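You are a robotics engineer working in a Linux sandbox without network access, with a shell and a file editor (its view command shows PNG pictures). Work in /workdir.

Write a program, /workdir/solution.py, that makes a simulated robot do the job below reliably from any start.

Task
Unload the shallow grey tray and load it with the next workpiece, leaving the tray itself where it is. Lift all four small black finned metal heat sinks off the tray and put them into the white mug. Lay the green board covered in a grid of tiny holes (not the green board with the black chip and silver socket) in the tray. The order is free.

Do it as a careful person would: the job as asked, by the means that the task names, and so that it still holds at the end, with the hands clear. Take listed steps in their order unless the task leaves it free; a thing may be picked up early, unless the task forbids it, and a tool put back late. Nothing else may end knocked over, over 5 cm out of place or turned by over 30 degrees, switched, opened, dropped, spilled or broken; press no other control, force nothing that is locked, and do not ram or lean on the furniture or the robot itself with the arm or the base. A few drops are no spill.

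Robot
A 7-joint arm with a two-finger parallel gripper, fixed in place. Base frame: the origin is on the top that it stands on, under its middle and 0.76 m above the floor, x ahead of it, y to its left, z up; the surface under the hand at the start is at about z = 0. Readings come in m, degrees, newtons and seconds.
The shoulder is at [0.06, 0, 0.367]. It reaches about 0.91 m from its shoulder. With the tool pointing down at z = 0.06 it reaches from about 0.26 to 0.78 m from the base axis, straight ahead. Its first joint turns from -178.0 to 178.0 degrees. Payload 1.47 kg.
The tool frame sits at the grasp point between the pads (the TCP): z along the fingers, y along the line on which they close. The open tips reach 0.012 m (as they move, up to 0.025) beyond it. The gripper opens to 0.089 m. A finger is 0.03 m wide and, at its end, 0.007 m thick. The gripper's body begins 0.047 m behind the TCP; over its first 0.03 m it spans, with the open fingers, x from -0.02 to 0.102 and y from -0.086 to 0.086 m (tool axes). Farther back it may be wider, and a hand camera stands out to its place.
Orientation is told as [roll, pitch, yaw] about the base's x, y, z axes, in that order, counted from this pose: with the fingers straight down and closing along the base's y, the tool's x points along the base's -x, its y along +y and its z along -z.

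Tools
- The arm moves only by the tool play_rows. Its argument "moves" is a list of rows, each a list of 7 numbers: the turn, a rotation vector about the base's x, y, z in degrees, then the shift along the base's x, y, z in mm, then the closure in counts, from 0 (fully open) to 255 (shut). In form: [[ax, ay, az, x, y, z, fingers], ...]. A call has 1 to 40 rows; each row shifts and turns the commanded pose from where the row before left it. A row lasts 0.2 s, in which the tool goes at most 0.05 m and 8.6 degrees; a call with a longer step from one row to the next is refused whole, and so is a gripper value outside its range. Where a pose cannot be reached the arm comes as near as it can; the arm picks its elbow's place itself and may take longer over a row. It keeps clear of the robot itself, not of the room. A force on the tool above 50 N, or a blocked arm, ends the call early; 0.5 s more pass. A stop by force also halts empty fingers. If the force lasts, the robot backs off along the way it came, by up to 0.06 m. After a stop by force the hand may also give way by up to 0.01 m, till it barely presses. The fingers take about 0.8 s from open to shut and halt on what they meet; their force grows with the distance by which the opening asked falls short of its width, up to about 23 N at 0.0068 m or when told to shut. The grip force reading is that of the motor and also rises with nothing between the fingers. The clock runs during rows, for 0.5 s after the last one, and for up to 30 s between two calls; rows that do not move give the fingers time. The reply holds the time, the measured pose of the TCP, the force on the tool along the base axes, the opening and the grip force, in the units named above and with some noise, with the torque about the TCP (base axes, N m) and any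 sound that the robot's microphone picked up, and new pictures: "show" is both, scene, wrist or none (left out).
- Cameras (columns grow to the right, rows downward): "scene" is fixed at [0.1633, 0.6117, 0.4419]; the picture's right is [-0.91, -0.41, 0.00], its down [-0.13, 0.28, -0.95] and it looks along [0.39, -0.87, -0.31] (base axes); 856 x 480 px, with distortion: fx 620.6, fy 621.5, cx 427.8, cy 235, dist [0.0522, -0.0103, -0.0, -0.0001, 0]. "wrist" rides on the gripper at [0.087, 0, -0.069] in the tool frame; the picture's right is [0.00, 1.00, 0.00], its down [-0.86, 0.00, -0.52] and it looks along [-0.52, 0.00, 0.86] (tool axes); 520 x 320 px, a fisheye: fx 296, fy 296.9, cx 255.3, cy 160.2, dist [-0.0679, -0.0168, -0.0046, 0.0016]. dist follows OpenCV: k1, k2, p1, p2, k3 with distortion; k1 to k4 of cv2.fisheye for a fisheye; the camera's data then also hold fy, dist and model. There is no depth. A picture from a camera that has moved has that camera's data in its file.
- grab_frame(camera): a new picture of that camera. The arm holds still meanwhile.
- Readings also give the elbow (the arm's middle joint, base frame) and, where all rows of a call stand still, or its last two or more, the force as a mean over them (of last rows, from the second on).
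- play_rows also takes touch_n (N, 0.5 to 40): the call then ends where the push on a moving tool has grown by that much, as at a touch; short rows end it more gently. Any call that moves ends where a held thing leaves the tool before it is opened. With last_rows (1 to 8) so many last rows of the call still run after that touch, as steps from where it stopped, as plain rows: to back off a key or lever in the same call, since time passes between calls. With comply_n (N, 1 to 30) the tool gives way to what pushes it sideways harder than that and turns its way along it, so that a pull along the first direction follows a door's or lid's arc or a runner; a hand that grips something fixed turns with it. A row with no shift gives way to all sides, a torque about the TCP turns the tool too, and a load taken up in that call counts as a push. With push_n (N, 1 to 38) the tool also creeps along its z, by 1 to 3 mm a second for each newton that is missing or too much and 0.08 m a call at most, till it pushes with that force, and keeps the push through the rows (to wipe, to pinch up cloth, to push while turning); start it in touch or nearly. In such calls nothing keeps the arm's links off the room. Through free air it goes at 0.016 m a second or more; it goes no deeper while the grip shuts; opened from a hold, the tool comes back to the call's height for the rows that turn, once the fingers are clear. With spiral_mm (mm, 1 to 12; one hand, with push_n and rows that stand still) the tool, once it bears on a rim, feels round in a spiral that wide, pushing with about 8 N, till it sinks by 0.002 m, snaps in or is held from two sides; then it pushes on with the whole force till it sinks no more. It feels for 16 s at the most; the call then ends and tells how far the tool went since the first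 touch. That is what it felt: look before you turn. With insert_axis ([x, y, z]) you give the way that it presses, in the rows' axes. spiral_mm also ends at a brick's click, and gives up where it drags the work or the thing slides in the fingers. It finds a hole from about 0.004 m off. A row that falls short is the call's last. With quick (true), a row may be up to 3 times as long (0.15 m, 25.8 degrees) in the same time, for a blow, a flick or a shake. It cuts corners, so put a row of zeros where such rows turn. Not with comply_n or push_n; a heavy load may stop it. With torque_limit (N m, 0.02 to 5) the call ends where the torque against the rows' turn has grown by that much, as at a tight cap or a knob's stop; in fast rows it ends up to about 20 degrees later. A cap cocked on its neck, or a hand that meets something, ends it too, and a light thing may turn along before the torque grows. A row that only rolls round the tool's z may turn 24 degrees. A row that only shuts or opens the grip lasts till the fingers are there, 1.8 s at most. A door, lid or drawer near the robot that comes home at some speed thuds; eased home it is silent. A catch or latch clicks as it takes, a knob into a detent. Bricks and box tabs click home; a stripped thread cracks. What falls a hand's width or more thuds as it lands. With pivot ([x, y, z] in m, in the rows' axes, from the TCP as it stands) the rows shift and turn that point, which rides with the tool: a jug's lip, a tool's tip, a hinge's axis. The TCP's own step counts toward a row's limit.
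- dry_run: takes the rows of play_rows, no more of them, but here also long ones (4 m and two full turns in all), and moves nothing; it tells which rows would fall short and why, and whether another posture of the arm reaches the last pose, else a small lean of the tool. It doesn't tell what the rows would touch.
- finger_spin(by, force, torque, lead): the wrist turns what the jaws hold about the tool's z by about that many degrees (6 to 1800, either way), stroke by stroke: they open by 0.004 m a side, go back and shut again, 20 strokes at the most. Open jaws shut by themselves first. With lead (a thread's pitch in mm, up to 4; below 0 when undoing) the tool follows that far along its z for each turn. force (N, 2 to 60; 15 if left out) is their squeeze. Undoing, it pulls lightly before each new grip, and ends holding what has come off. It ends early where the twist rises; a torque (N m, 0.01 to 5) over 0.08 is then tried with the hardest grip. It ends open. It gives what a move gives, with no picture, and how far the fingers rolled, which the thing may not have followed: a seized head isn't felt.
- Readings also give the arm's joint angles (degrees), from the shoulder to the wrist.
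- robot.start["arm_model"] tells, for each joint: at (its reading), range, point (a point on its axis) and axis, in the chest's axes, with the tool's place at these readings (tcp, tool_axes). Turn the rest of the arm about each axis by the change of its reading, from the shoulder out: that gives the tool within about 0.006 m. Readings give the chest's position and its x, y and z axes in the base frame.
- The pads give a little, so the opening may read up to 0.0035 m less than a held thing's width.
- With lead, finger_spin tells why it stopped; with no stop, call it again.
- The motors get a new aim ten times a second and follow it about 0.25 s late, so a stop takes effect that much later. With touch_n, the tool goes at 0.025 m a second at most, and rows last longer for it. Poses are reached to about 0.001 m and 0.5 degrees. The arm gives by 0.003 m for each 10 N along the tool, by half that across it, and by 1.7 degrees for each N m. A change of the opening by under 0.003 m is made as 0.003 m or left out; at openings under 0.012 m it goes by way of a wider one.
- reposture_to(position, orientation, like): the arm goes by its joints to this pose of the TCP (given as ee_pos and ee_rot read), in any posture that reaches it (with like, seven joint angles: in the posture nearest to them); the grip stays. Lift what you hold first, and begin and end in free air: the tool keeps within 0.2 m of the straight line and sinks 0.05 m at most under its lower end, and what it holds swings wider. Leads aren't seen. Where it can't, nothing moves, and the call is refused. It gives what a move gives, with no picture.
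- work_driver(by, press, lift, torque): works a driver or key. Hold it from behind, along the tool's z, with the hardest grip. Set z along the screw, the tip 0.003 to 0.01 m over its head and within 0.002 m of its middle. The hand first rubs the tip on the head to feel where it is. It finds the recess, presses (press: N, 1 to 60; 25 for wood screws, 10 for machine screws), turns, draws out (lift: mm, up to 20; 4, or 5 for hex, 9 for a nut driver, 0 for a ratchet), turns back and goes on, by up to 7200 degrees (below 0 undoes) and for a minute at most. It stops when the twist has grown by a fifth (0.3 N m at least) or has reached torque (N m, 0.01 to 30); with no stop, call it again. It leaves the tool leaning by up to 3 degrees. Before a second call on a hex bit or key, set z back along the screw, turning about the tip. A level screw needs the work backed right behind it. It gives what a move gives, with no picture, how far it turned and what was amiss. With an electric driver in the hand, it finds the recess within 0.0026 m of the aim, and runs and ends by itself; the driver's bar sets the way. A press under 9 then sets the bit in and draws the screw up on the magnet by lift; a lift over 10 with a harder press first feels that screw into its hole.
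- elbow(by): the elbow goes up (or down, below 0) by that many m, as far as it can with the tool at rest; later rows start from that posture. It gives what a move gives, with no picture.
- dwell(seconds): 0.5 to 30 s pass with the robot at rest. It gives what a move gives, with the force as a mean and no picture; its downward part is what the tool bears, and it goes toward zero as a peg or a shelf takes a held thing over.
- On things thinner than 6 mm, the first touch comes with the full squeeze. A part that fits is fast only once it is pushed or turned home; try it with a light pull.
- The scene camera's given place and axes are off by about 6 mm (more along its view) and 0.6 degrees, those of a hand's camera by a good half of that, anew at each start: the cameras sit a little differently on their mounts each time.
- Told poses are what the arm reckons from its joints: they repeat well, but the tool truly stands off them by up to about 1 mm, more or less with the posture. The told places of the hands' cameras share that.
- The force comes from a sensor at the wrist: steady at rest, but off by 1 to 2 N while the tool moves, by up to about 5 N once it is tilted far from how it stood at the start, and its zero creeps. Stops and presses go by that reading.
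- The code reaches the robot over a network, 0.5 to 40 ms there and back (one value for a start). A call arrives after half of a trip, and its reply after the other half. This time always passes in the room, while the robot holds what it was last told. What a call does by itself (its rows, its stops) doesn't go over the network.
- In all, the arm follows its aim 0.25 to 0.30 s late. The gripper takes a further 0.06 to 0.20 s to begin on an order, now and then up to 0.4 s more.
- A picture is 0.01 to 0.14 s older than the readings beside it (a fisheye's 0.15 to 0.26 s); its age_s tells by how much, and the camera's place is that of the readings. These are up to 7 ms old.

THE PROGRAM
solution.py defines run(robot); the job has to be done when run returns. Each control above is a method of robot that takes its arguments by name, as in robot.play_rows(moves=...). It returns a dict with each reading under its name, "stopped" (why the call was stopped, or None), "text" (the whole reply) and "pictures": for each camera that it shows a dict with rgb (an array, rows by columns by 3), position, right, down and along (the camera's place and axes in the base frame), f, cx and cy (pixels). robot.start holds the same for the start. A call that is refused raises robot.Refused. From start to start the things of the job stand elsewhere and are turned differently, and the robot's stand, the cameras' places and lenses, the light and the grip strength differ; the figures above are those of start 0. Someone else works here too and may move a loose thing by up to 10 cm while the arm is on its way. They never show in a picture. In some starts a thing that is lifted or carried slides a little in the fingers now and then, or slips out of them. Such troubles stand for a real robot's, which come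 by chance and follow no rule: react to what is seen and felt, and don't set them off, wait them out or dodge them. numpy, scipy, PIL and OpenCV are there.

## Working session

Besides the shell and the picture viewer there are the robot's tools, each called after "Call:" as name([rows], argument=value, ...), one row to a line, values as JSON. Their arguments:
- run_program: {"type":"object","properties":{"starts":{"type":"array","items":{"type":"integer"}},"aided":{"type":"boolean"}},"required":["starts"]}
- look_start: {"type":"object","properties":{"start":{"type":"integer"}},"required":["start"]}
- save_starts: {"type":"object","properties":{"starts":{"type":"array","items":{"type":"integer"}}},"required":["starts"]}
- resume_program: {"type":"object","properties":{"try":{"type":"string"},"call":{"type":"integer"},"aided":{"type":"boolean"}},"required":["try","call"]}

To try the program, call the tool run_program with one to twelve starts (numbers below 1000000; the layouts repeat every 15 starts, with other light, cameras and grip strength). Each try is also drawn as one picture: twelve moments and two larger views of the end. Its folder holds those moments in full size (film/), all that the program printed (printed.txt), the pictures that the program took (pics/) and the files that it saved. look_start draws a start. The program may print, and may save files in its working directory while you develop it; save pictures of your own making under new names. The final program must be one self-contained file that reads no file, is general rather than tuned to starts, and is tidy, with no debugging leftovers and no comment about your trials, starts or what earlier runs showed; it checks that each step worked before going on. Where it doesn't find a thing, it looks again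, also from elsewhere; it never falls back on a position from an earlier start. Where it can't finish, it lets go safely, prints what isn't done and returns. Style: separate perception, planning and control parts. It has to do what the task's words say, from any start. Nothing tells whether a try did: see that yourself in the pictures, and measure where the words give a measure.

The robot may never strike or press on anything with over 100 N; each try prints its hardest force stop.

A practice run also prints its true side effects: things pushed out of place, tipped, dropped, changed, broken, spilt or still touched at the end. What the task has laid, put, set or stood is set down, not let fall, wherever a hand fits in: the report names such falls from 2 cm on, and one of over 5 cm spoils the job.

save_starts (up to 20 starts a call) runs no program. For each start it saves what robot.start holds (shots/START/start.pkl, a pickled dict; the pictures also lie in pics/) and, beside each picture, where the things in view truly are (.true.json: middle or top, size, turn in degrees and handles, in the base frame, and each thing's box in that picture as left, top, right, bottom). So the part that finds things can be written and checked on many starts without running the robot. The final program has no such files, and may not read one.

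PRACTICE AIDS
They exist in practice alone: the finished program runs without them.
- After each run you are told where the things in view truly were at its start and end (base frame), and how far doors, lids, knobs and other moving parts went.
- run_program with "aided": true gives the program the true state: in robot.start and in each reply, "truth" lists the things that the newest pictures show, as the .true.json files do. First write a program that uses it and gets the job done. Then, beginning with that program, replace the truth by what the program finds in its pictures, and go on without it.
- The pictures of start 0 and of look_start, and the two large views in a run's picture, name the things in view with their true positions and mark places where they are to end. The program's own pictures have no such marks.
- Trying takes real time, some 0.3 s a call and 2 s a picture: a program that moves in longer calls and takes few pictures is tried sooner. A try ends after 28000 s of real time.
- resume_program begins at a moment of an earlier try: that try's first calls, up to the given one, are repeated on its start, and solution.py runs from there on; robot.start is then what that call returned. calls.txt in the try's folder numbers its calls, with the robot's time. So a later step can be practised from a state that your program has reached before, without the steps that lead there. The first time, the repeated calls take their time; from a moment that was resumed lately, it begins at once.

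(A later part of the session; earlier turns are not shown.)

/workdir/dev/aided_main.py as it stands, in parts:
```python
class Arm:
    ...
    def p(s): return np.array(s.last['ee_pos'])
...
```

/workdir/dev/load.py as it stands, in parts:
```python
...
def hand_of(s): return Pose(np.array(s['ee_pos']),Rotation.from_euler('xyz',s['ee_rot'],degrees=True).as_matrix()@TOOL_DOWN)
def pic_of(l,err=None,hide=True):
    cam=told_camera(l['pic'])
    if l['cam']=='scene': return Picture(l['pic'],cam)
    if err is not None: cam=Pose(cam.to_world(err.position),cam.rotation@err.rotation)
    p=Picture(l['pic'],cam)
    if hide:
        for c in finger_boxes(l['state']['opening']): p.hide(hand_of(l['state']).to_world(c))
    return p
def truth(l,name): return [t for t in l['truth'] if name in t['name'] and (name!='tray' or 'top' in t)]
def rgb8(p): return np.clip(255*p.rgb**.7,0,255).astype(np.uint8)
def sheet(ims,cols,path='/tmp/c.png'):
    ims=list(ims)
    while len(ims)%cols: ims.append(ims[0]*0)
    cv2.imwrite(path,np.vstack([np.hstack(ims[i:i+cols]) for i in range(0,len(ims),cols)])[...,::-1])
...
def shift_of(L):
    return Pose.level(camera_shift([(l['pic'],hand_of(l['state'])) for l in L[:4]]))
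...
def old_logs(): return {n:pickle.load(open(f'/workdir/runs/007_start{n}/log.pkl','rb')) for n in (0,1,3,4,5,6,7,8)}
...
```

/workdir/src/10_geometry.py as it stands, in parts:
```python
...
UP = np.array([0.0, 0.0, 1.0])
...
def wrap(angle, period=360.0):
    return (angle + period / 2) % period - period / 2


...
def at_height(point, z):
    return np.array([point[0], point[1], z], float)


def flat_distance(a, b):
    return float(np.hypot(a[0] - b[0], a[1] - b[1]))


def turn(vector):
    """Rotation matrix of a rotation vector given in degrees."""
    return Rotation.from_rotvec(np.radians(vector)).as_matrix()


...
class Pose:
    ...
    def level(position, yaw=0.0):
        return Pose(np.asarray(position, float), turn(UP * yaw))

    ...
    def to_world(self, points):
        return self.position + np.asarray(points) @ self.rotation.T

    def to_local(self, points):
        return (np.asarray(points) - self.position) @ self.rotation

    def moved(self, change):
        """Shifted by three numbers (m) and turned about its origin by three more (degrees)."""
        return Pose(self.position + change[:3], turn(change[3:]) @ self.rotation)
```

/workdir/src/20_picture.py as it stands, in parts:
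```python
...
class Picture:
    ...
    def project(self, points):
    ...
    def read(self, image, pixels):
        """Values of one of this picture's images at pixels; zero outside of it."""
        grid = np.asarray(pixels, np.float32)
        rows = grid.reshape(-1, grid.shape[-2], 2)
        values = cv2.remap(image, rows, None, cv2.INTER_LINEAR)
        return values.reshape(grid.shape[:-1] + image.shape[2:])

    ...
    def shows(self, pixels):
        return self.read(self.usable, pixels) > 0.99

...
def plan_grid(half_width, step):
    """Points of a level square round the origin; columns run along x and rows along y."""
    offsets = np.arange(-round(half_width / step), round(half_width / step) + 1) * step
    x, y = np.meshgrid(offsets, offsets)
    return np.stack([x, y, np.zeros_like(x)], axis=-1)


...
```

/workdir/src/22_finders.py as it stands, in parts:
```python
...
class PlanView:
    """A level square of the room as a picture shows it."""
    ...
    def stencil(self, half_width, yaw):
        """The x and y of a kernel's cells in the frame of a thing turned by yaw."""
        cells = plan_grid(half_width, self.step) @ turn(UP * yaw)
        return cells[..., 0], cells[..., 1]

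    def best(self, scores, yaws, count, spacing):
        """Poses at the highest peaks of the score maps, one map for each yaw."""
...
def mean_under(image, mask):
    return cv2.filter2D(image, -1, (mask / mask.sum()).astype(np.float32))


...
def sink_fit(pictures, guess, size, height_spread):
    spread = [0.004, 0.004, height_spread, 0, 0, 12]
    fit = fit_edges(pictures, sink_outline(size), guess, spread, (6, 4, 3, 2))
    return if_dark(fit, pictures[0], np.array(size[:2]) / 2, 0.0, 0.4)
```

View /tmp/c.png

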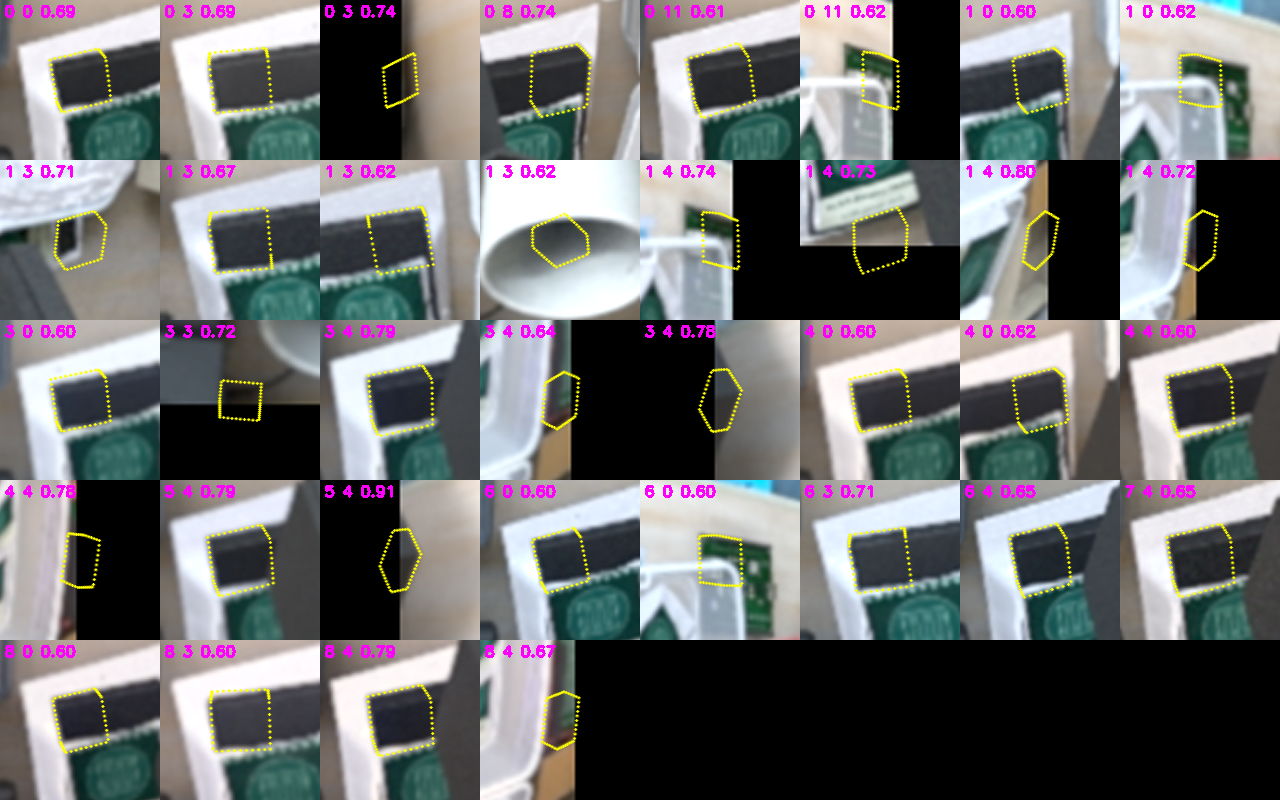

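```bash
cd /workdir && cat > /tmp/a.py <<'E'
exec(open('/workdir/dev/load.py').read())
A=[];ims=[]
for n,L in old_logs().items():
    e=shift_of(L)
    h=truth(L[4],'heat sink'); hand=hand_of(L[6]['state']); h=min(h,key=lambda t:flat_distance(t['centre'],hand.position))
    o=[]
    for i in (1,4):
        P=[pic_of(L[i],e),pic_of(L[6],e)]
        f=sink_fit(P,Pose.level(np.array(h['centre'])+[.002,-.002,.004],h['yaw']+8),SINK_SIZES[0],.006)
        o.append(f"{(f.pose.position-h['centre'])@turn(UP*h['yaw'])*1000} {wrap(f.pose.yaw-h['yaw']):.1f} {f.quality:.2f}")
    print(n,*o,sep=' | ')
    l=[l for l in L if l['tag']=='board'][1]; b=truth(l,'perfor')[0]; p=pic_of(l,e)
    B=Pose.level(at_height(b['centre'],.0115),b['yaw']); A.append(p.read(p.rgb,p.project(B.to_world(plan_grid(.045,.000125)))))
print(B.to_local(p.camera.position))
m=np.mean(A,0); im=np.clip(255*m**.7,0,255).astype(np.uint8)
for k in range(0,721,40): im[k,:12]=255; im[:12,k]=255
im[360,:30]=(255,255,0); im[:30,360]=(255,255,0)
sheet([im,np.clip(255*A[3]**.7,0,255).astype(np.uint8)],2)
li=np.log(m.mean(2)+.03); lg=np.log(m+.06); gr=lg[...,1]-(lg[...,0]+lg[...,2])/2
np.set_printoptions(precision=2)
print('x',li[220:500].mean(0)[120:601:8],gr[220:500].mean(0)[120:601:8],sep='\n'); print('y',li[:,220:500].mean(1)[80:641:8],gr[:,220:500].mean(1)[80:641:8],sep='\n')
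E
python /tmp/a.py
```

```text
0 | [-0.891 -0.275 -1.684] -0.0 0.94 | [-0.942 -0.487 -1.891] -0.2 0.94
1 | [-0.338 -0.435 -0.652] 0.5 0.95 | [-0.406 -0.241 -1.306] 0.5 0.94
3 | [-0.156 -0.558 -0.372] -0.8 0.92 | [-0.369 -0.465 -0.97 ] 0.1 0.92
4 | [ 0.804 -1.763 -0.839] -0.1 0.90 | [ 0.81  -1.859 -0.794] 0.0 0.90
5 | [ 0.309 -0.229 -0.096] 0.1 0.94 | [ 0.654 -0.166 -0.346] -0.5 0.93
6 | [0.226 0.288 0.704] 0.2 0.90 | [ 0.211  0.108 -0.663] -0.4 0.90
7 | [ 2.07   0.354 -1.531] 0.1 0.94 | [2.032 0.186 0.142] 0.2 0.96
8 | [ 0.724 -0.461 -1.853] -0.2 0.96 | [ 0.72  -0.393 -1.896] 0.1 0.95
[ 0.016 -0.021  0.2  ]
x
[-1.09 -1.11 -1.23 -1.44 -1.58 -1.7  -1.86 -2.02 -2.09 -1.83 -1.46 -1.29 -1.26 -1.21 -1.2  -1.19 -1.15 -1.16 -1.13 -1.12 -1.14 -1.12 -1.15 -1.14 -1.14 -1.15 -1.13 -1.16 -1.15 -1.15 -1.17 -1.15 -1.17
 -1.17 -1.15 -1.17 -1.16 -1.18 -1.19 -1.2  -1.24 -1.24 -1.26 -1.3  -1.3  -1.35 -1.36 -1.39 -1.45 -1.48 -1.68 -2.07 -2.27 -2.08 -1.76 -1.57 -1.44 -1.15 -0.88 -0.76 -0.73]
[-0.01 -0.01 -0.01 -0.    0.01  0.04  0.14  0.31  0.44  0.38  0.25  0.2   0.19  0.18  0.18  0.18  0.17  0.18  0.17  0.17  0.18  0.17  0.18  0.18  0.18  0.18  0.17  0.18  0.18  0.17  0.18  0.17  0.18
  0.18  0.17  0.18  0.17  0.17  0.17  0.17  0.17  0.17  0.17  0.17  0.17  0.17  0.17  0.16  0.16  0.17  0.21  0.31  0.34  0.21  0.06 -0.03 -0.15 -0.24 -0.25 -0.21 -0.16]
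y
[-0.68 -0.72 -0.75 -0.92 -1.29 -1.61 -1.66 -1.44 -1.25 -1.28 -1.31 -1.18 -1.18 -1.1  -1.04 -1.06 -1.04 -1.07 -1.07 -1.07 -1.11 -1.08 -1.08 -1.08 -1.08 -1.11 -1.1  -1.12 -1.14 -1.1  -1.12 -1.13 -1.13
 -1.15 -1.14 -1.19 -1.19 -1.17 -1.19 -1.18 -1.21 -1.22 -1.23 -1.29 -1.27 -1.28 -1.31 -1.31 -1.34 -1.35 -1.37 -1.43 -1.43 -1.47 -1.48 -1.55 -1.73 -1.7  -1.83 -2.18 -2.08 -1.67 -1.5  -1.69 -2.12 -2.37
 -2.28 -2.   -1.71 -1.51 -1.28]
[-0.34 -0.33 -0.29 -0.19  0.01  0.29  0.41  0.35  0.3   0.3   0.3   0.26  0.23  0.19  0.17  0.17  0.16  0.17  0.17  0.17  0.18  0.17  0.17  0.17  0.17  0.18  0.17  0.17  0.18  0.17  0.17  0.17  0.17
  0.18  0.17  0.18  0.18  0.18  0.18  0.17  0.18  0.17  0.17  0.18  0.18  0.18  0.18  0.17  0.18  0.17  0.17  0.18  0.18  0.19  0.19  0.21  0.27  0.29  0.34  0.47  0.42  0.28  0.23  0.26  0.34  0.37
  0.26  0.05 -0.09 -0.12 -0.06]
```

View /tmp/c.png

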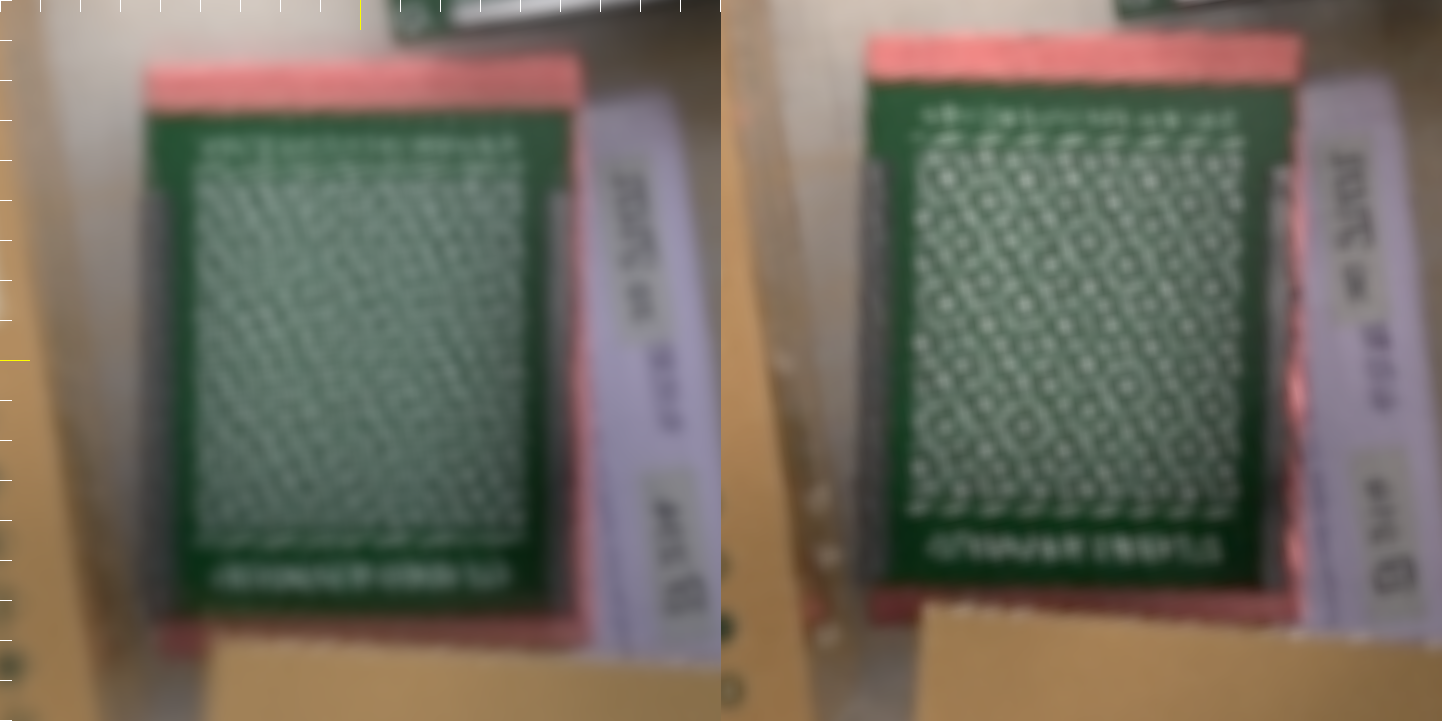

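```bash
cd /workdir && cat > src/24_board.py <<'E'
# ---------------------------------------------------------------------------
# Perception: the perforated board (origin in the middle of its top face, pin headers along y)
# ---------------------------------------------------------------------------

BOARD_HALF = np.array([0.0267, 0.0317])
BOARD_TOP = 0.0045
HEADER_X, HEADER_HEIGHT = 0.0253, 0.0085


def board_look(x, y, eye):
    """Brightness and greenness of the board, and where each of the two is known. The grid of
    tinned holes is too fine to resolve and shows as an even, paler field."""
    header = np.zeros(x.shape, bool)
    for foot in (-HEADER_X, HEADER_X):
        top = foot + (foot - eye[0]) * HEADER_HEIGHT / (eye[2] - HEADER_HEIGHT)
        header |= (x > min(foot, top) - 0.0013) & (x < max(foot, top) + 0.0013)
    x, y = np.abs(x), np.abs(y)
    parts = [header & (y < 0.026), (x < 0.0205) & (y < 0.023),
             (x < 0.019) & (np.abs(y - 0.027) < 0.0015), (x < BOARD_HALF[0]) & (y < BOARD_HALF[1])]
    light = np.select(parts, [-0.5, 0.0, -0.3, -0.8], -0.3)
    green = np.select(parts, [0.0, 0.17, 0.27, 0.42], 0.0)
    return [(light, (x < BOARD_HALF[0] - 0.002) & (y < BOARD_HALF[1] - 0.001)),
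            (green, (x < BOARD_HALF[0] + 0.003) & (y < BOARD_HALF[1] + 0.003))]


def board_guesses(picture, centre, radius):
    view = PlanView(picture, centre, radius, 0.002)
    images = [cv2.GaussianBlur(view.image(i), (0, 0), 0.7) for i in (picture.light, picture.green)]
    yaws, scores = np.arange(0, 180, 10), []
    for yaw in yaws:
        likeness = 0.0
        for image, (look, known) in zip(images, board_look(*view.stencil(0.046, yaw), UP)):
            look = cv2.GaussianBlur(look, (0, 0), 0.9)
            kernel = known * (look - look[known].mean()) / look[known].std() / known.sum()
            variance = mean_under(image ** 2, known) - mean_under(image, known) ** 2
            likeness += cv2.filter2D(image, -1, kernel) / np.sqrt(np.abs(variance) + 1e-3)
        scores.append(likeness)
    return view.best(scores, yaws, 5, 0.02)


def board_fit(pictures, guess, spread):
    """Move the board till the pictures match its look best."""
    cells = plan_grid(0.038, 0.001)
    x, y = cells[..., 0], cells[..., 1]
    steps = np.diag(np.asarray(spread, float))[np.nonzero(spread)]
    pose, visible = guess, 0.0
    for blur in (2.5, 1.3):
        layers, shares = [], []
        for picture in pictures:
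            shown = picture.shows(picture.project(pose.to_world(cells)))
            shown = cv2.erode(shown.astype(np.uint8), np.ones((5, 5))) > 0
            shares.append(shown.mean())
            looks = board_look(x, y, pose.to_local(picture.camera.position))
            for image, (look, known) in zip((picture.light, picture.green), looks):
                used = known & shown
                if used.sum() < 500:
                    return Fit(guess, 0.0, 0.0)
                shading = np.linalg.qr(np.c_[np.ones(used.sum()), x[used], y[used]])[0]

                def pattern(values, used=used, shading=shading):
                    values = cv2.GaussianBlur(values, (0, 0), blur)[used]
                    values = values - shading @ (shading.T @ values)
                    return values / (np.linalg.norm(values) + 1e-6)

                layers.append((picture, image, pattern, pattern(look)))

        def misfit(change):
            points = guess.moved(change @ steps).to_world(cells)
            return np.concatenate([pattern(p.read(image, p.project(points))) - wanted
                                   for p, image, pattern, wanted in layers] + [0.03 * change])

        def slopes(change):
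            return np.array([misfit(change + e) - misfit(change - e)
                             for e in 0.03 * np.eye(len(steps))]).T / 0.06

        change = least_squares(misfit, np.zeros(len(steps)) if pose is guess else change, slopes,
                               max_nfev=10, ftol=1e-3).x
        pose, visible = guess.moved(change @ steps), min(shares)
    return Fit(pose, 1 - np.sum(misfit(change)[:-len(steps)] ** 2) / (2 * len(layers)), visible)


def board_fits(picture, centre, radius):
    return [board_fit([picture], guess, [0.006, 0.006, 0.005, 0, 0, 10])
            for guess in board_guesses(picture, centre, radius)]


E
cat > /tmp/a.py <<'E'
exec(open('/workdir/dev/load.py').read())
for n,L in old_logs().items():
    e=shift_of(L); print('start',n)
    for i,l in enumerate(L):
        if not (i in (2,3) or l['tag'] in ('board','pre','done')): continue
        b=(truth(l,'perfor') or truth(L[2],'perfor'))[0]; B=Pose.level(np.array(b['centre'])-.0015*UP,b['yaw'])
        p=pic_of(l,e); t0=time.time(); F=board_fits(p,at_height(B.position,.0115)+[-.05,.03,0],.25)
        t=max([f for f in F if flat_distance(f.pose.position,B.position)<.015],key=lambda f:f.quality,default=None); fa=max([f.quality for f in F if flat_distance(f.pose.position,B.position)>=.015],default=0)
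        print('  ',l['tag'][:4],t and f"{B.to_local(t.pose.position).round(4)*1000}{wrap(t.pose.yaw-B.yaw,180):.1f} {t.quality:.2f}/{t.visible:.1f}",f'({fa:.2f})',end='')
    print(round(time.time()-t0,1))
E
python /tmp/a.py
```

```text
start 0
   surv None (0.82)   surv None (0.85)   boar [-1.1  1.4 -5.4]-1.0 0.86/1.0 (0.62)   boar [-0.2  1.6 -4.2]-1.0 0.91/1.0 (0.57)   pre [-1.7  1.2 -2.9]-1.1 0.89/1.0 (0.57)   pre [-1.1  0.7 -0.7]-0.8 0.87/0.8 (0.56)   done [ -3.5  -4.  -45.7]-89.8 0.64/0.9 (0.54)0.9
start 1
   surv None (0.82)   surv [-13.1   2.6 -10.5]0.3 0.83/1.0 (0.53)   boar [-0.9  0.5 -4.9]-0.5 0.82/1.0 (0.62)   boar [-0.5  0.8 -3.2]-0.5 0.89/1.0 (0.62)   pre [-1.1  0.5 -0.7]-0.4 0.81/1.0 (0.58)   pre [-1.4  0.8 -0.7]0.2 0.84/0.9 (0.54)   boar [-0.9 -0.8 -5.1]-0.0 0.75/1.0 (0.52)   boar [-0.6 -0.5 -3.6]0.4 0.85/1.0 (0.53)   pre [-1.9  1.5 -7.7]1.5 0.77/1.0 (0.54)   pre [-2.4  2.4 -7.9]1.4 0.79/0.9 (0.55)   done None (0.51)1.0
start 3
   surv None (0.82)   surv None (0.84)   boar [-2.   0.6 -8.1]-0.6 0.79/1.0 (0.61)   boar [-1.5  1.2 -6. ]-0.4 0.91/1.0 (0.61)   pre [-1.5  1.5 -1.3]0.1 0.79/1.0 (0.50)   pre [-0.8  0.9  0. ]0.4 0.85/0.9 (0.47)   done None (0.51)1.0
start 4
   surv None (0.79)   surv None (0.83)   boar [-1.3 -3.1 -8.5]0.7 0.85/1.0 (0.62)   boar [-1.  -2.6 -5.8]0.6 0.91/1.0 (0.63)   pre [-2.5 -2.2 -1.9]1.1 0.78/1.0 (0.52)   pre [-1.6 -2.5 -0.2]1.4 0.84/0.9 (0.52)   done [ 0.6 -1.8 -4.6]0.4 0.77/0.8 (0.50)1.1
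start 5
   surv None (0.80)   surv None (0.81)   boar [-1.3 -0.  -8.4]-0.1 0.78/1.0 (0.59)   boar [-1.1  0.6 -5.9]-0.6 0.91/1.0 (0.60)   pre [-1.9  1.8 -4.2]0.0 0.78/1.0 (0.55)   pre [-0.2  0.6 -0.7]0.0 0.86/0.9 (0.48)   done None (0.52)1.0
start 6
   surv None (0.82)   surv [-13.5   1.9 -12.7]0.3 0.86/1.0 (0.53)   boar [ 0.   0.4 -6.6]-0.1 0.84/1.0 (0.62)   boar [ 0.   0.6 -5.3]-0.2 0.91/1.0 (0.60)   pre [-1.1  1.9 -2.2]0.0 0.85/1.0 (0.47)   pre [-0.9  1.3 -1.4]0.6 0.84/0.9 (0.47)   done [ 0.1  0.6 -3.2]1.3 0.75/0.8 (0.52)1.0
start 7
   surv None (0.82)   surv [-10.6   3.8 -15.2]-0.1 0.84/1.0 (0.52)   boar [ 0.3  0.7 -8.5]-0.7 0.81/1.0 (0.62)   boar [ 0.9  1.6 -7.2]-0.6 0.91/1.0 (0.61)   pre [ 0.7  1.3 -3.9]0.1 0.80/1.0 (0.56)   pre [ 1.2  1.7 -2.9]0.2 0.87/0.9 (0.55)   done None (0.52)1.1
start 8
   surv None (0.80)   surv None (0.83)   boar [-1.4  0.3 -7.4]-0.4 0.84/1.0 (0.62)   boar [-0.9  1.  -6.2]-0.4 0.90/1.0 (0.60)   pre [-1.6  0.6 -2.6]0.6 0.81/1.0 (0.50)   pre [-0.4  0.6 -0.8]0.3 0.85/0.9 (0.49)   done None (0.51)1.0
```

```bash
cd /workdir && cat > /tmp/a.py <<'E'
exec(open('/workdir/dev/load.py').read())
ims=[]
for n,L in old_logs().items():
    if n not in (0,1,3,4): continue
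    e=shift_of(L)
    for l in [L[-1],L[-2],[l for l in L if l['tag']=='pre'][-1]]:
        ims.append(rgb8(pic_of(l,e)))
    print(truth(L[-1],'perfor'))
sheet(ims,3)
E
python /tmp/a.py
```

```text
[{'name': 'perforated prototyping board', 'centre': [0.436, -0.009, 0.027], 'size': [0.054, 0.064, 0.013], 'yaw': 180.0, 'tilt': 0, 'foot_top_z': [0.02, 0.033]}]
[{'name': 'perforated prototyping board', 'centre': [0.348, 0.335, 0.011], 'size': [0.054, 0.064, 0.013], 'yaw': -135.0, 'tilt': 0, 'foot_top_z': [0.004, 0.017]}]
[{'name': 'perforated prototyping board', 'centre': [0.345, 0.329, 0.011], 'size': [0.054, 0.064, 0.013], 'yaw': -135.0, 'tilt': 0, 'foot_top_z': [0.004, 0.017]}]
[{'name': 'perforated prototyping board', 'centre': [0.531, -0.009, 0.011], 'size': [0.054, 0.064, 0.013], 'yaw': 180.0, 'tilt': 0, 'foot_top_z': [0.004, 0.017]}]
```

View /tmp/c.png

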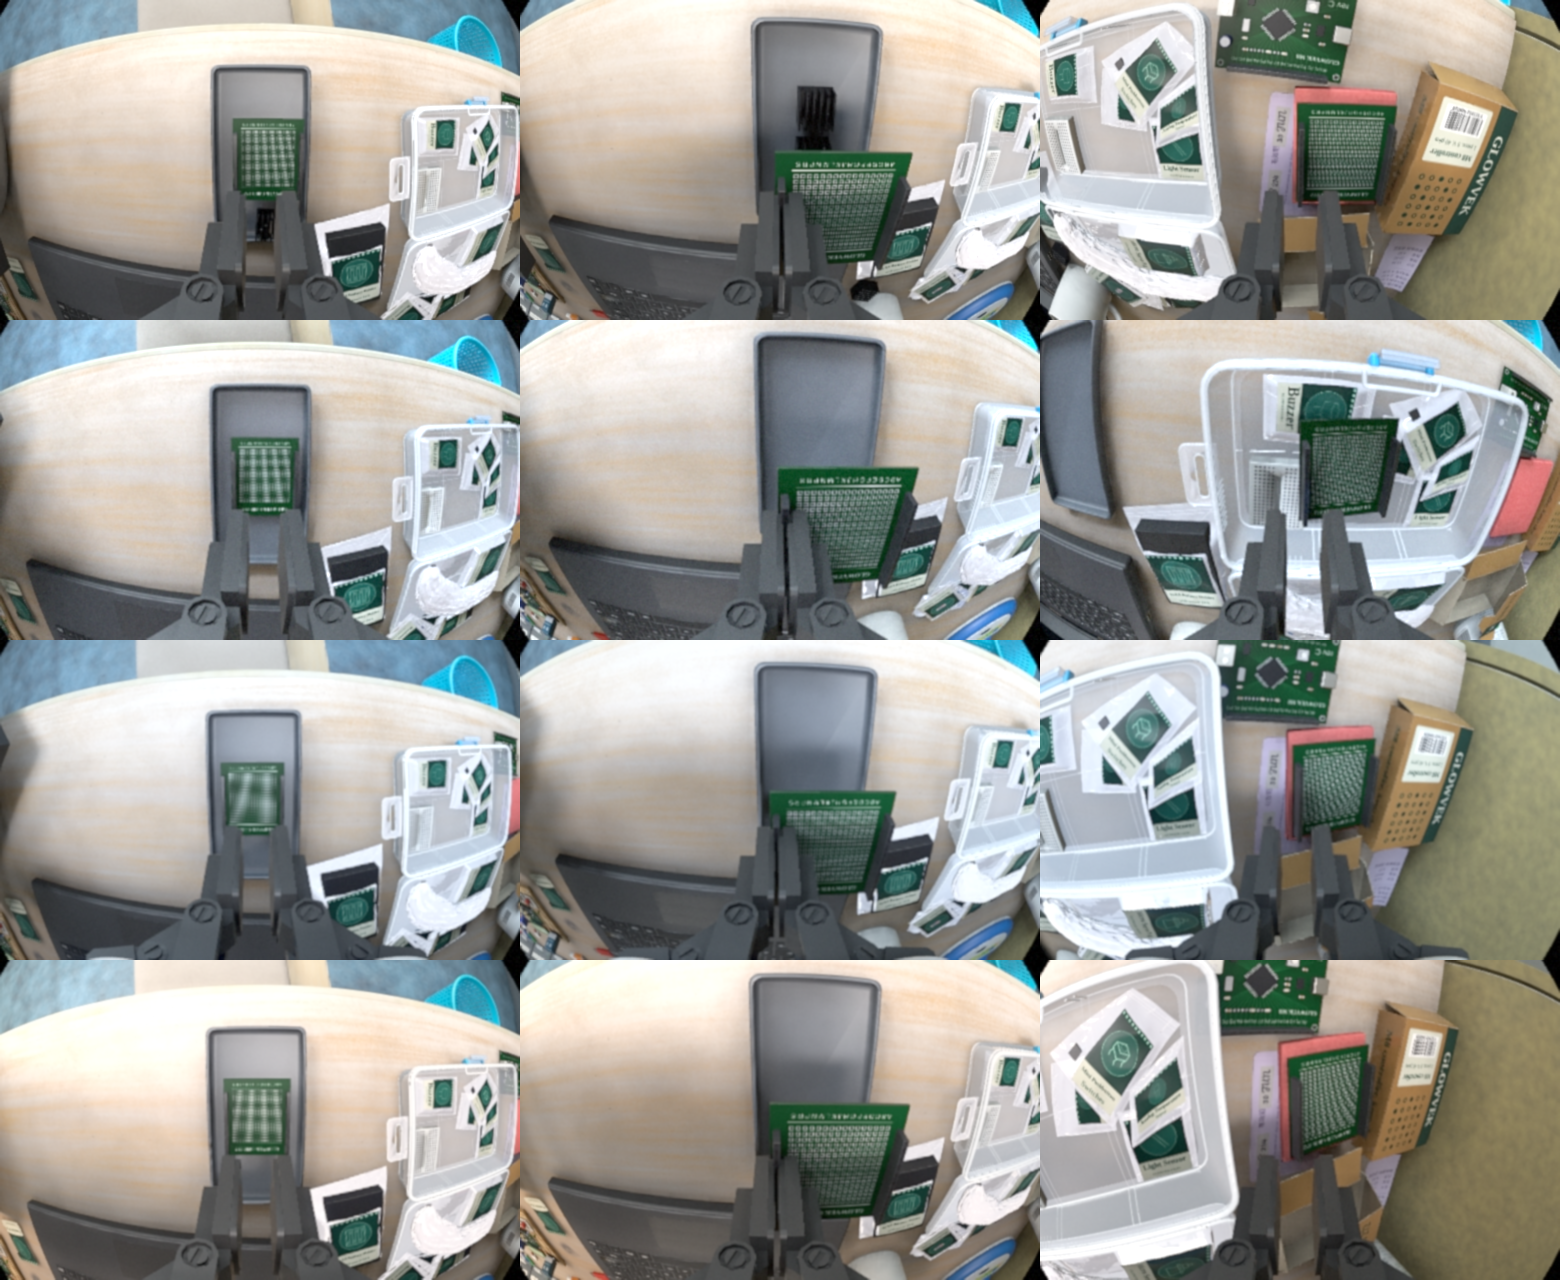

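```bash
cd /workdir && cat > /tmp/a.py <<'E'
exec(open('/workdir/dev/load.py').read())
from scipy.special import erf
D=[]
for n,L in old_logs().items():
    if n==1: L=L[:[i for i,l in enumerate(L) if l['tag']=='held'][0]]
    e=shift_of(L); ls=[l for l in L if l['tag'] in('board','pre')]
    for l in ls[:4]:
        b=truth(l,'perfor')[0]; B=Pose.level(at_height(b['centre'],.0115),b['yaw']); p=pic_of(l,e)
        f=board_fit([p],B,[.006,.006,0,0,0,10]); D.append((p,f.pose,l['tag']))
g=plan_grid(.038,.0005)
for tag,k in (('board',1),('pre',3)):
    for ch in ('light','green'):
        m=np.mean([p.read(getattr(p,ch),p.project(P.to_world(g))) for p,P,t in D[k::4]],0)
        print(tag,ch,'x',m[40:112].mean(0)[16:44:2].round(2),m[40:112].mean(0)[110:138:2].round(2))
        print(tag,ch,'y',m[:,44:108].mean(1)[6:36:2].round(2),m[:,44:108].mean(1)[118:148:2].round(2))
print(g[0,16:44:2,0]*1000,g[0,110:138:2,0]*1000,g[0,6:36:2,0]*1000,g[0,118:148:2,0]*1000,sep='\n')
E
python /tmp/a.py
```

```text
board light x [-1.09 -1.09 -1.15 -1.4  -1.62 -1.65 -1.82 -2.03 -2.16 -2.04 -1.55 -1.26 -1.27 -1.24] [-1.37 -1.47 -1.44 -1.58 -2.06 -2.33 -2.23 -1.83 -1.56 -1.49 -1.25 -0.91 -0.77 -0.74]
board light y [-0.63 -0.63 -0.67 -0.96 -1.5  -1.74 -1.69 -1.41 -1.22 -1.38 -1.34 -1.16 -1.23 -1.05 -1.05] [-1.74 -1.68 -2.09 -2.4  -1.96 -1.47 -1.43 -1.8  -2.37 -2.58 -2.47 -2.13 -1.85 -1.62 -1.27]
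board green x [-0.01 -0.01 -0.01 -0.    0.    0.02  0.09  0.28  0.49  0.48  0.28  0.19  0.19  0.19] [ 0.16  0.17  0.16  0.19  0.32  0.39  0.27  0.09 -0.01 -0.11 -0.23 -0.26 -0.22 -0.16]
board green y [-0.37 -0.36 -0.31 -0.18  0.11  0.38  0.43  0.35  0.31  0.34  0.32  0.27  0.25  0.18  0.17] [ 0.28  0.31  0.45  0.57  0.39  0.24  0.22  0.32  0.5   0.53  0.32  0.01 -0.17 -0.17 -0.06]
pre light x [-1.93 -2.01 -2.09 -2.13 -2.16 -2.18 -2.23 -2.32 -2.35 -2.09 -1.61 -1.37 -1.37 -1.32] [-1.49 -1.63 -1.64 -1.77 -2.   -2.01 -1.82 -1.73 -1.76 -1.9  -1.76 -1.29 -1.1  -1.03]
pre light y [-0.73 -0.77 -0.93 -1.43 -2.   -2.13 -2.02 -1.55 -1.29 -1.54 -1.46 -1.2  -1.34 -1.13 -1.15] [-1.73 -1.77 -2.12 -2.29 -1.92 -1.58 -1.58 -1.88 -2.23 -2.37 -2.32 -2.16 -1.97 -1.88 -1.86]
pre green x [0.01 0.01 0.01 0.01 0.02 0.07 0.2  0.42 0.59 0.5  0.29 0.2  0.2  0.19] [ 0.16  0.17  0.13  0.09  0.07  0.04 -0.02 -0.05 -0.01  0.03 -0.1  -0.27 -0.34 -0.34]
pre green y [-0.37 -0.35 -0.26  0.01  0.53  0.8   0.73  0.47  0.35  0.42  0.38  0.27  0.27  0.19  0.19] [ 0.25  0.3   0.41  0.46  0.33  0.23  0.23  0.29  0.39  0.39  0.26  0.09 -0.02 -0.05 -0.04]
[-30. -29. -28. -27. -26. -25. -24. -23. -22. -21. -20. -19. -18. -17.]
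[17. 18. 19. 20. 21. 22. 23. 24. 25. 26. 27. 28. 29. 30.]
[-35. -34. -33. -32. -31. -30. -29. -28. -27. -26. -25. -24. -23. -22. -21.]
[21. 22. 23. 24. 25. 26. 27. 28. 29. 30. 31. 32. 33. 34. 35.]
```

```bash
cd /workdir && sed -i 's/HEADER_X, HEADER_HEIGHT = 0.0253, 0.0085/HEADER_X, HEADER_HEIGHT = 0.025, 0.0085/; s/min(foot, top) - 0.0013/min(foot, top) - 0.0015/; s/max(foot, top) + 0.0013/max(foot, top) + 0.0015/; s/(y < 0.023),/(y < 0.0225),/; s/np.abs(y - 0.027) < 0.0015/np.abs(y - 0.0265) < 0.0012/; s/BOARD_HALF = np.array(\[0.0267, 0.0317\])/BOARD_HALF = np.array([0.0265, 0.0315])/' src/24_board.py && python - <<'E'
s=open('/workdir/src/24_board.py').read()
s=s.replace("    return view.best(scores, yaws, 5, 0.02)\n","    return [Pose.level(p.position, p.yaw + offset)\n            for p in view.best(scores, yaws, 5, 0.02) for offset in (0, 90)]\n")
open('/workdir/src/24_board.py','w').write(s)
E
cat > /tmp/a.py <<'E'
exec(open('/workdir/dev/load.py').read())
for n,L in old_logs().items():
    e=shift_of(L); print('start',n,end='')
    ls=[l for l in L if l['tag'] in('board','pre')][-4:]; b=truth(ls[1],'perfor')[0]; B=Pose.level(np.array(b['centre'])-.0015*UP,b['yaw']); P=[pic_of(l,e) for l in ls]
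    f0=max(board_fits(P[1],at_height(B.position,.0115),.1),key=lambda f:f.quality)
    sh=lambda t:f" {B.to_local(t.pose.position).round(4)*1000}{wrap(t.pose.yaw-B.yaw,180):.1f} tilt {np.degrees(np.arccos(t.pose.rotation[2,2])):.0f} {t.quality:.2f} |"
    print(sh(f0),sh(board_fit([P[1],P[2]],f0.pose,[.006,.006,.006,0,0,10])),sh(board_fit([P[1],P[2]],f0.pose,[.006,.006,.006,8,8,10])),end='')
    l=[l for l in L if l['tag']=='held'][-1]; H=hand_of(l['state']); p=pic_of(l,e); b=truth(l,'perfor')[0]
    f=board_fit([p],Pose(H.to_world([0,.025,.026]),H.rotation@turn([180,0,0])@turn([0,0,90])),[.006]*3+[5]*3)
    print('held',H.to_local(f.pose.position).round(4)*1000,H.to_local(np.array(b['centre'])-.0015*UP).round(4)*1000,round(np.degrees(np.arccos(f.pose.rotation[2,2]))),b['tilt'],round(f.quality,2))
E
python /tmp/a.py
```

```text
start 0 [-0.1  1.4 -2.3]-1.0 tilt 0 0.89 |  [-1.   1.1 -2.2]-1.0 tilt 0 0.87 |  [-0.9  1.1 -2.1]-1.0 tilt 2 0.87 |held [ 4.8 21.9 18.9] [-0.2 24.2 25.1] 3 1 0.85
start 1 [-0.5 -0.6 -2. ]0.5 tilt 0 0.86 |  [-0.9 -0.5 -3.1]0.7 tilt 0 0.81 |  [-1.1 -0.7 -1.2]0.2 tilt 9 0.83 |held [ 4.8 22.5 19.4] [ 0.1 24.2 24.3] 2 1 0.87
start 3 [-1.4  1.  -4.3]-0.6 tilt 0 0.89 |  [-1.2  0.7 -0.4]-0.2 tilt 0 0.83 |  [-1.   0.9 -0.7]-0.0 tilt 3 0.83 |held [ 4.  22.6 19.7] [-1.4 24.9 25.3] 4 0 0.88
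start 4 [-0.9 -2.7 -4. ]0.6 tilt nan 0.90 |  [-0.9 -3.1 -0. ]0.8 tilt nan 0.82 |  [-0.7 -2.9 -0.4]1.4 tilt 3 0.83 |held [ 8.5 22.6 20.2] [ 2.2 25.  25.4] 3 0 0.86
start 5 [-0.9  0.5 -4.1]-0.6 tilt 0 0.89 |  [-0.7  0.5 -1.7]-0.4 tilt 0 0.82 |  [-0.7  0.5 -1.8]-0.2 tilt 1 0.83 |held [ 5.9 22.  19.8] [-0.3 24.6 25. ] 4 0 0.81
start 6 [ 0.1  0.3 -3. ]-0.3 tilt 0 0.90 |  [ 0.3  0.4 -0. ]-0.1 tilt 0 0.86 |  [0.3 0.4 0.1]0.3 tilt 1 0.86 |held [ 5.6 21.9 20.7] [-0.1 24.2 26.1] 3 1 0.84
start 7 [ 1.   1.4 -5.2]-0.7 tilt 0 0.89 |  [ 1.   1.1 -3.3]-0.6 tilt 0 0.84 |  [ 1.1  1.2 -3.9]-0.4 tilt 2 0.84 |held [ 4.1 21.8 22.2] [-0.8 25.9 26.7] 2 0 0.84
start 8 [-0.8  0.8 -4.3]-0.4 tilt 0 0.88 |  [-0.8  0.4 -1.7]-0.0 tilt 0 0.83 |  [-0.7  0.4 -1.9]-0.0 tilt 1 0.83 |held [ 5.7 22.1 20. ] [ 0.2 24.2 25.8] 3 0 0.88/tmp/a.py:6: RuntimeWarning: invalid value encountered in arccos
  sh=lambda t:f" {B.to_local(t.pose.position).round(4)*1000}{wrap(t.pose.yaw-B.yaw,180):.1f} tilt {np.degrees(np.arccos(t.pose.rotation[2,2])):.0f} {t.quality:.2f} |"
```

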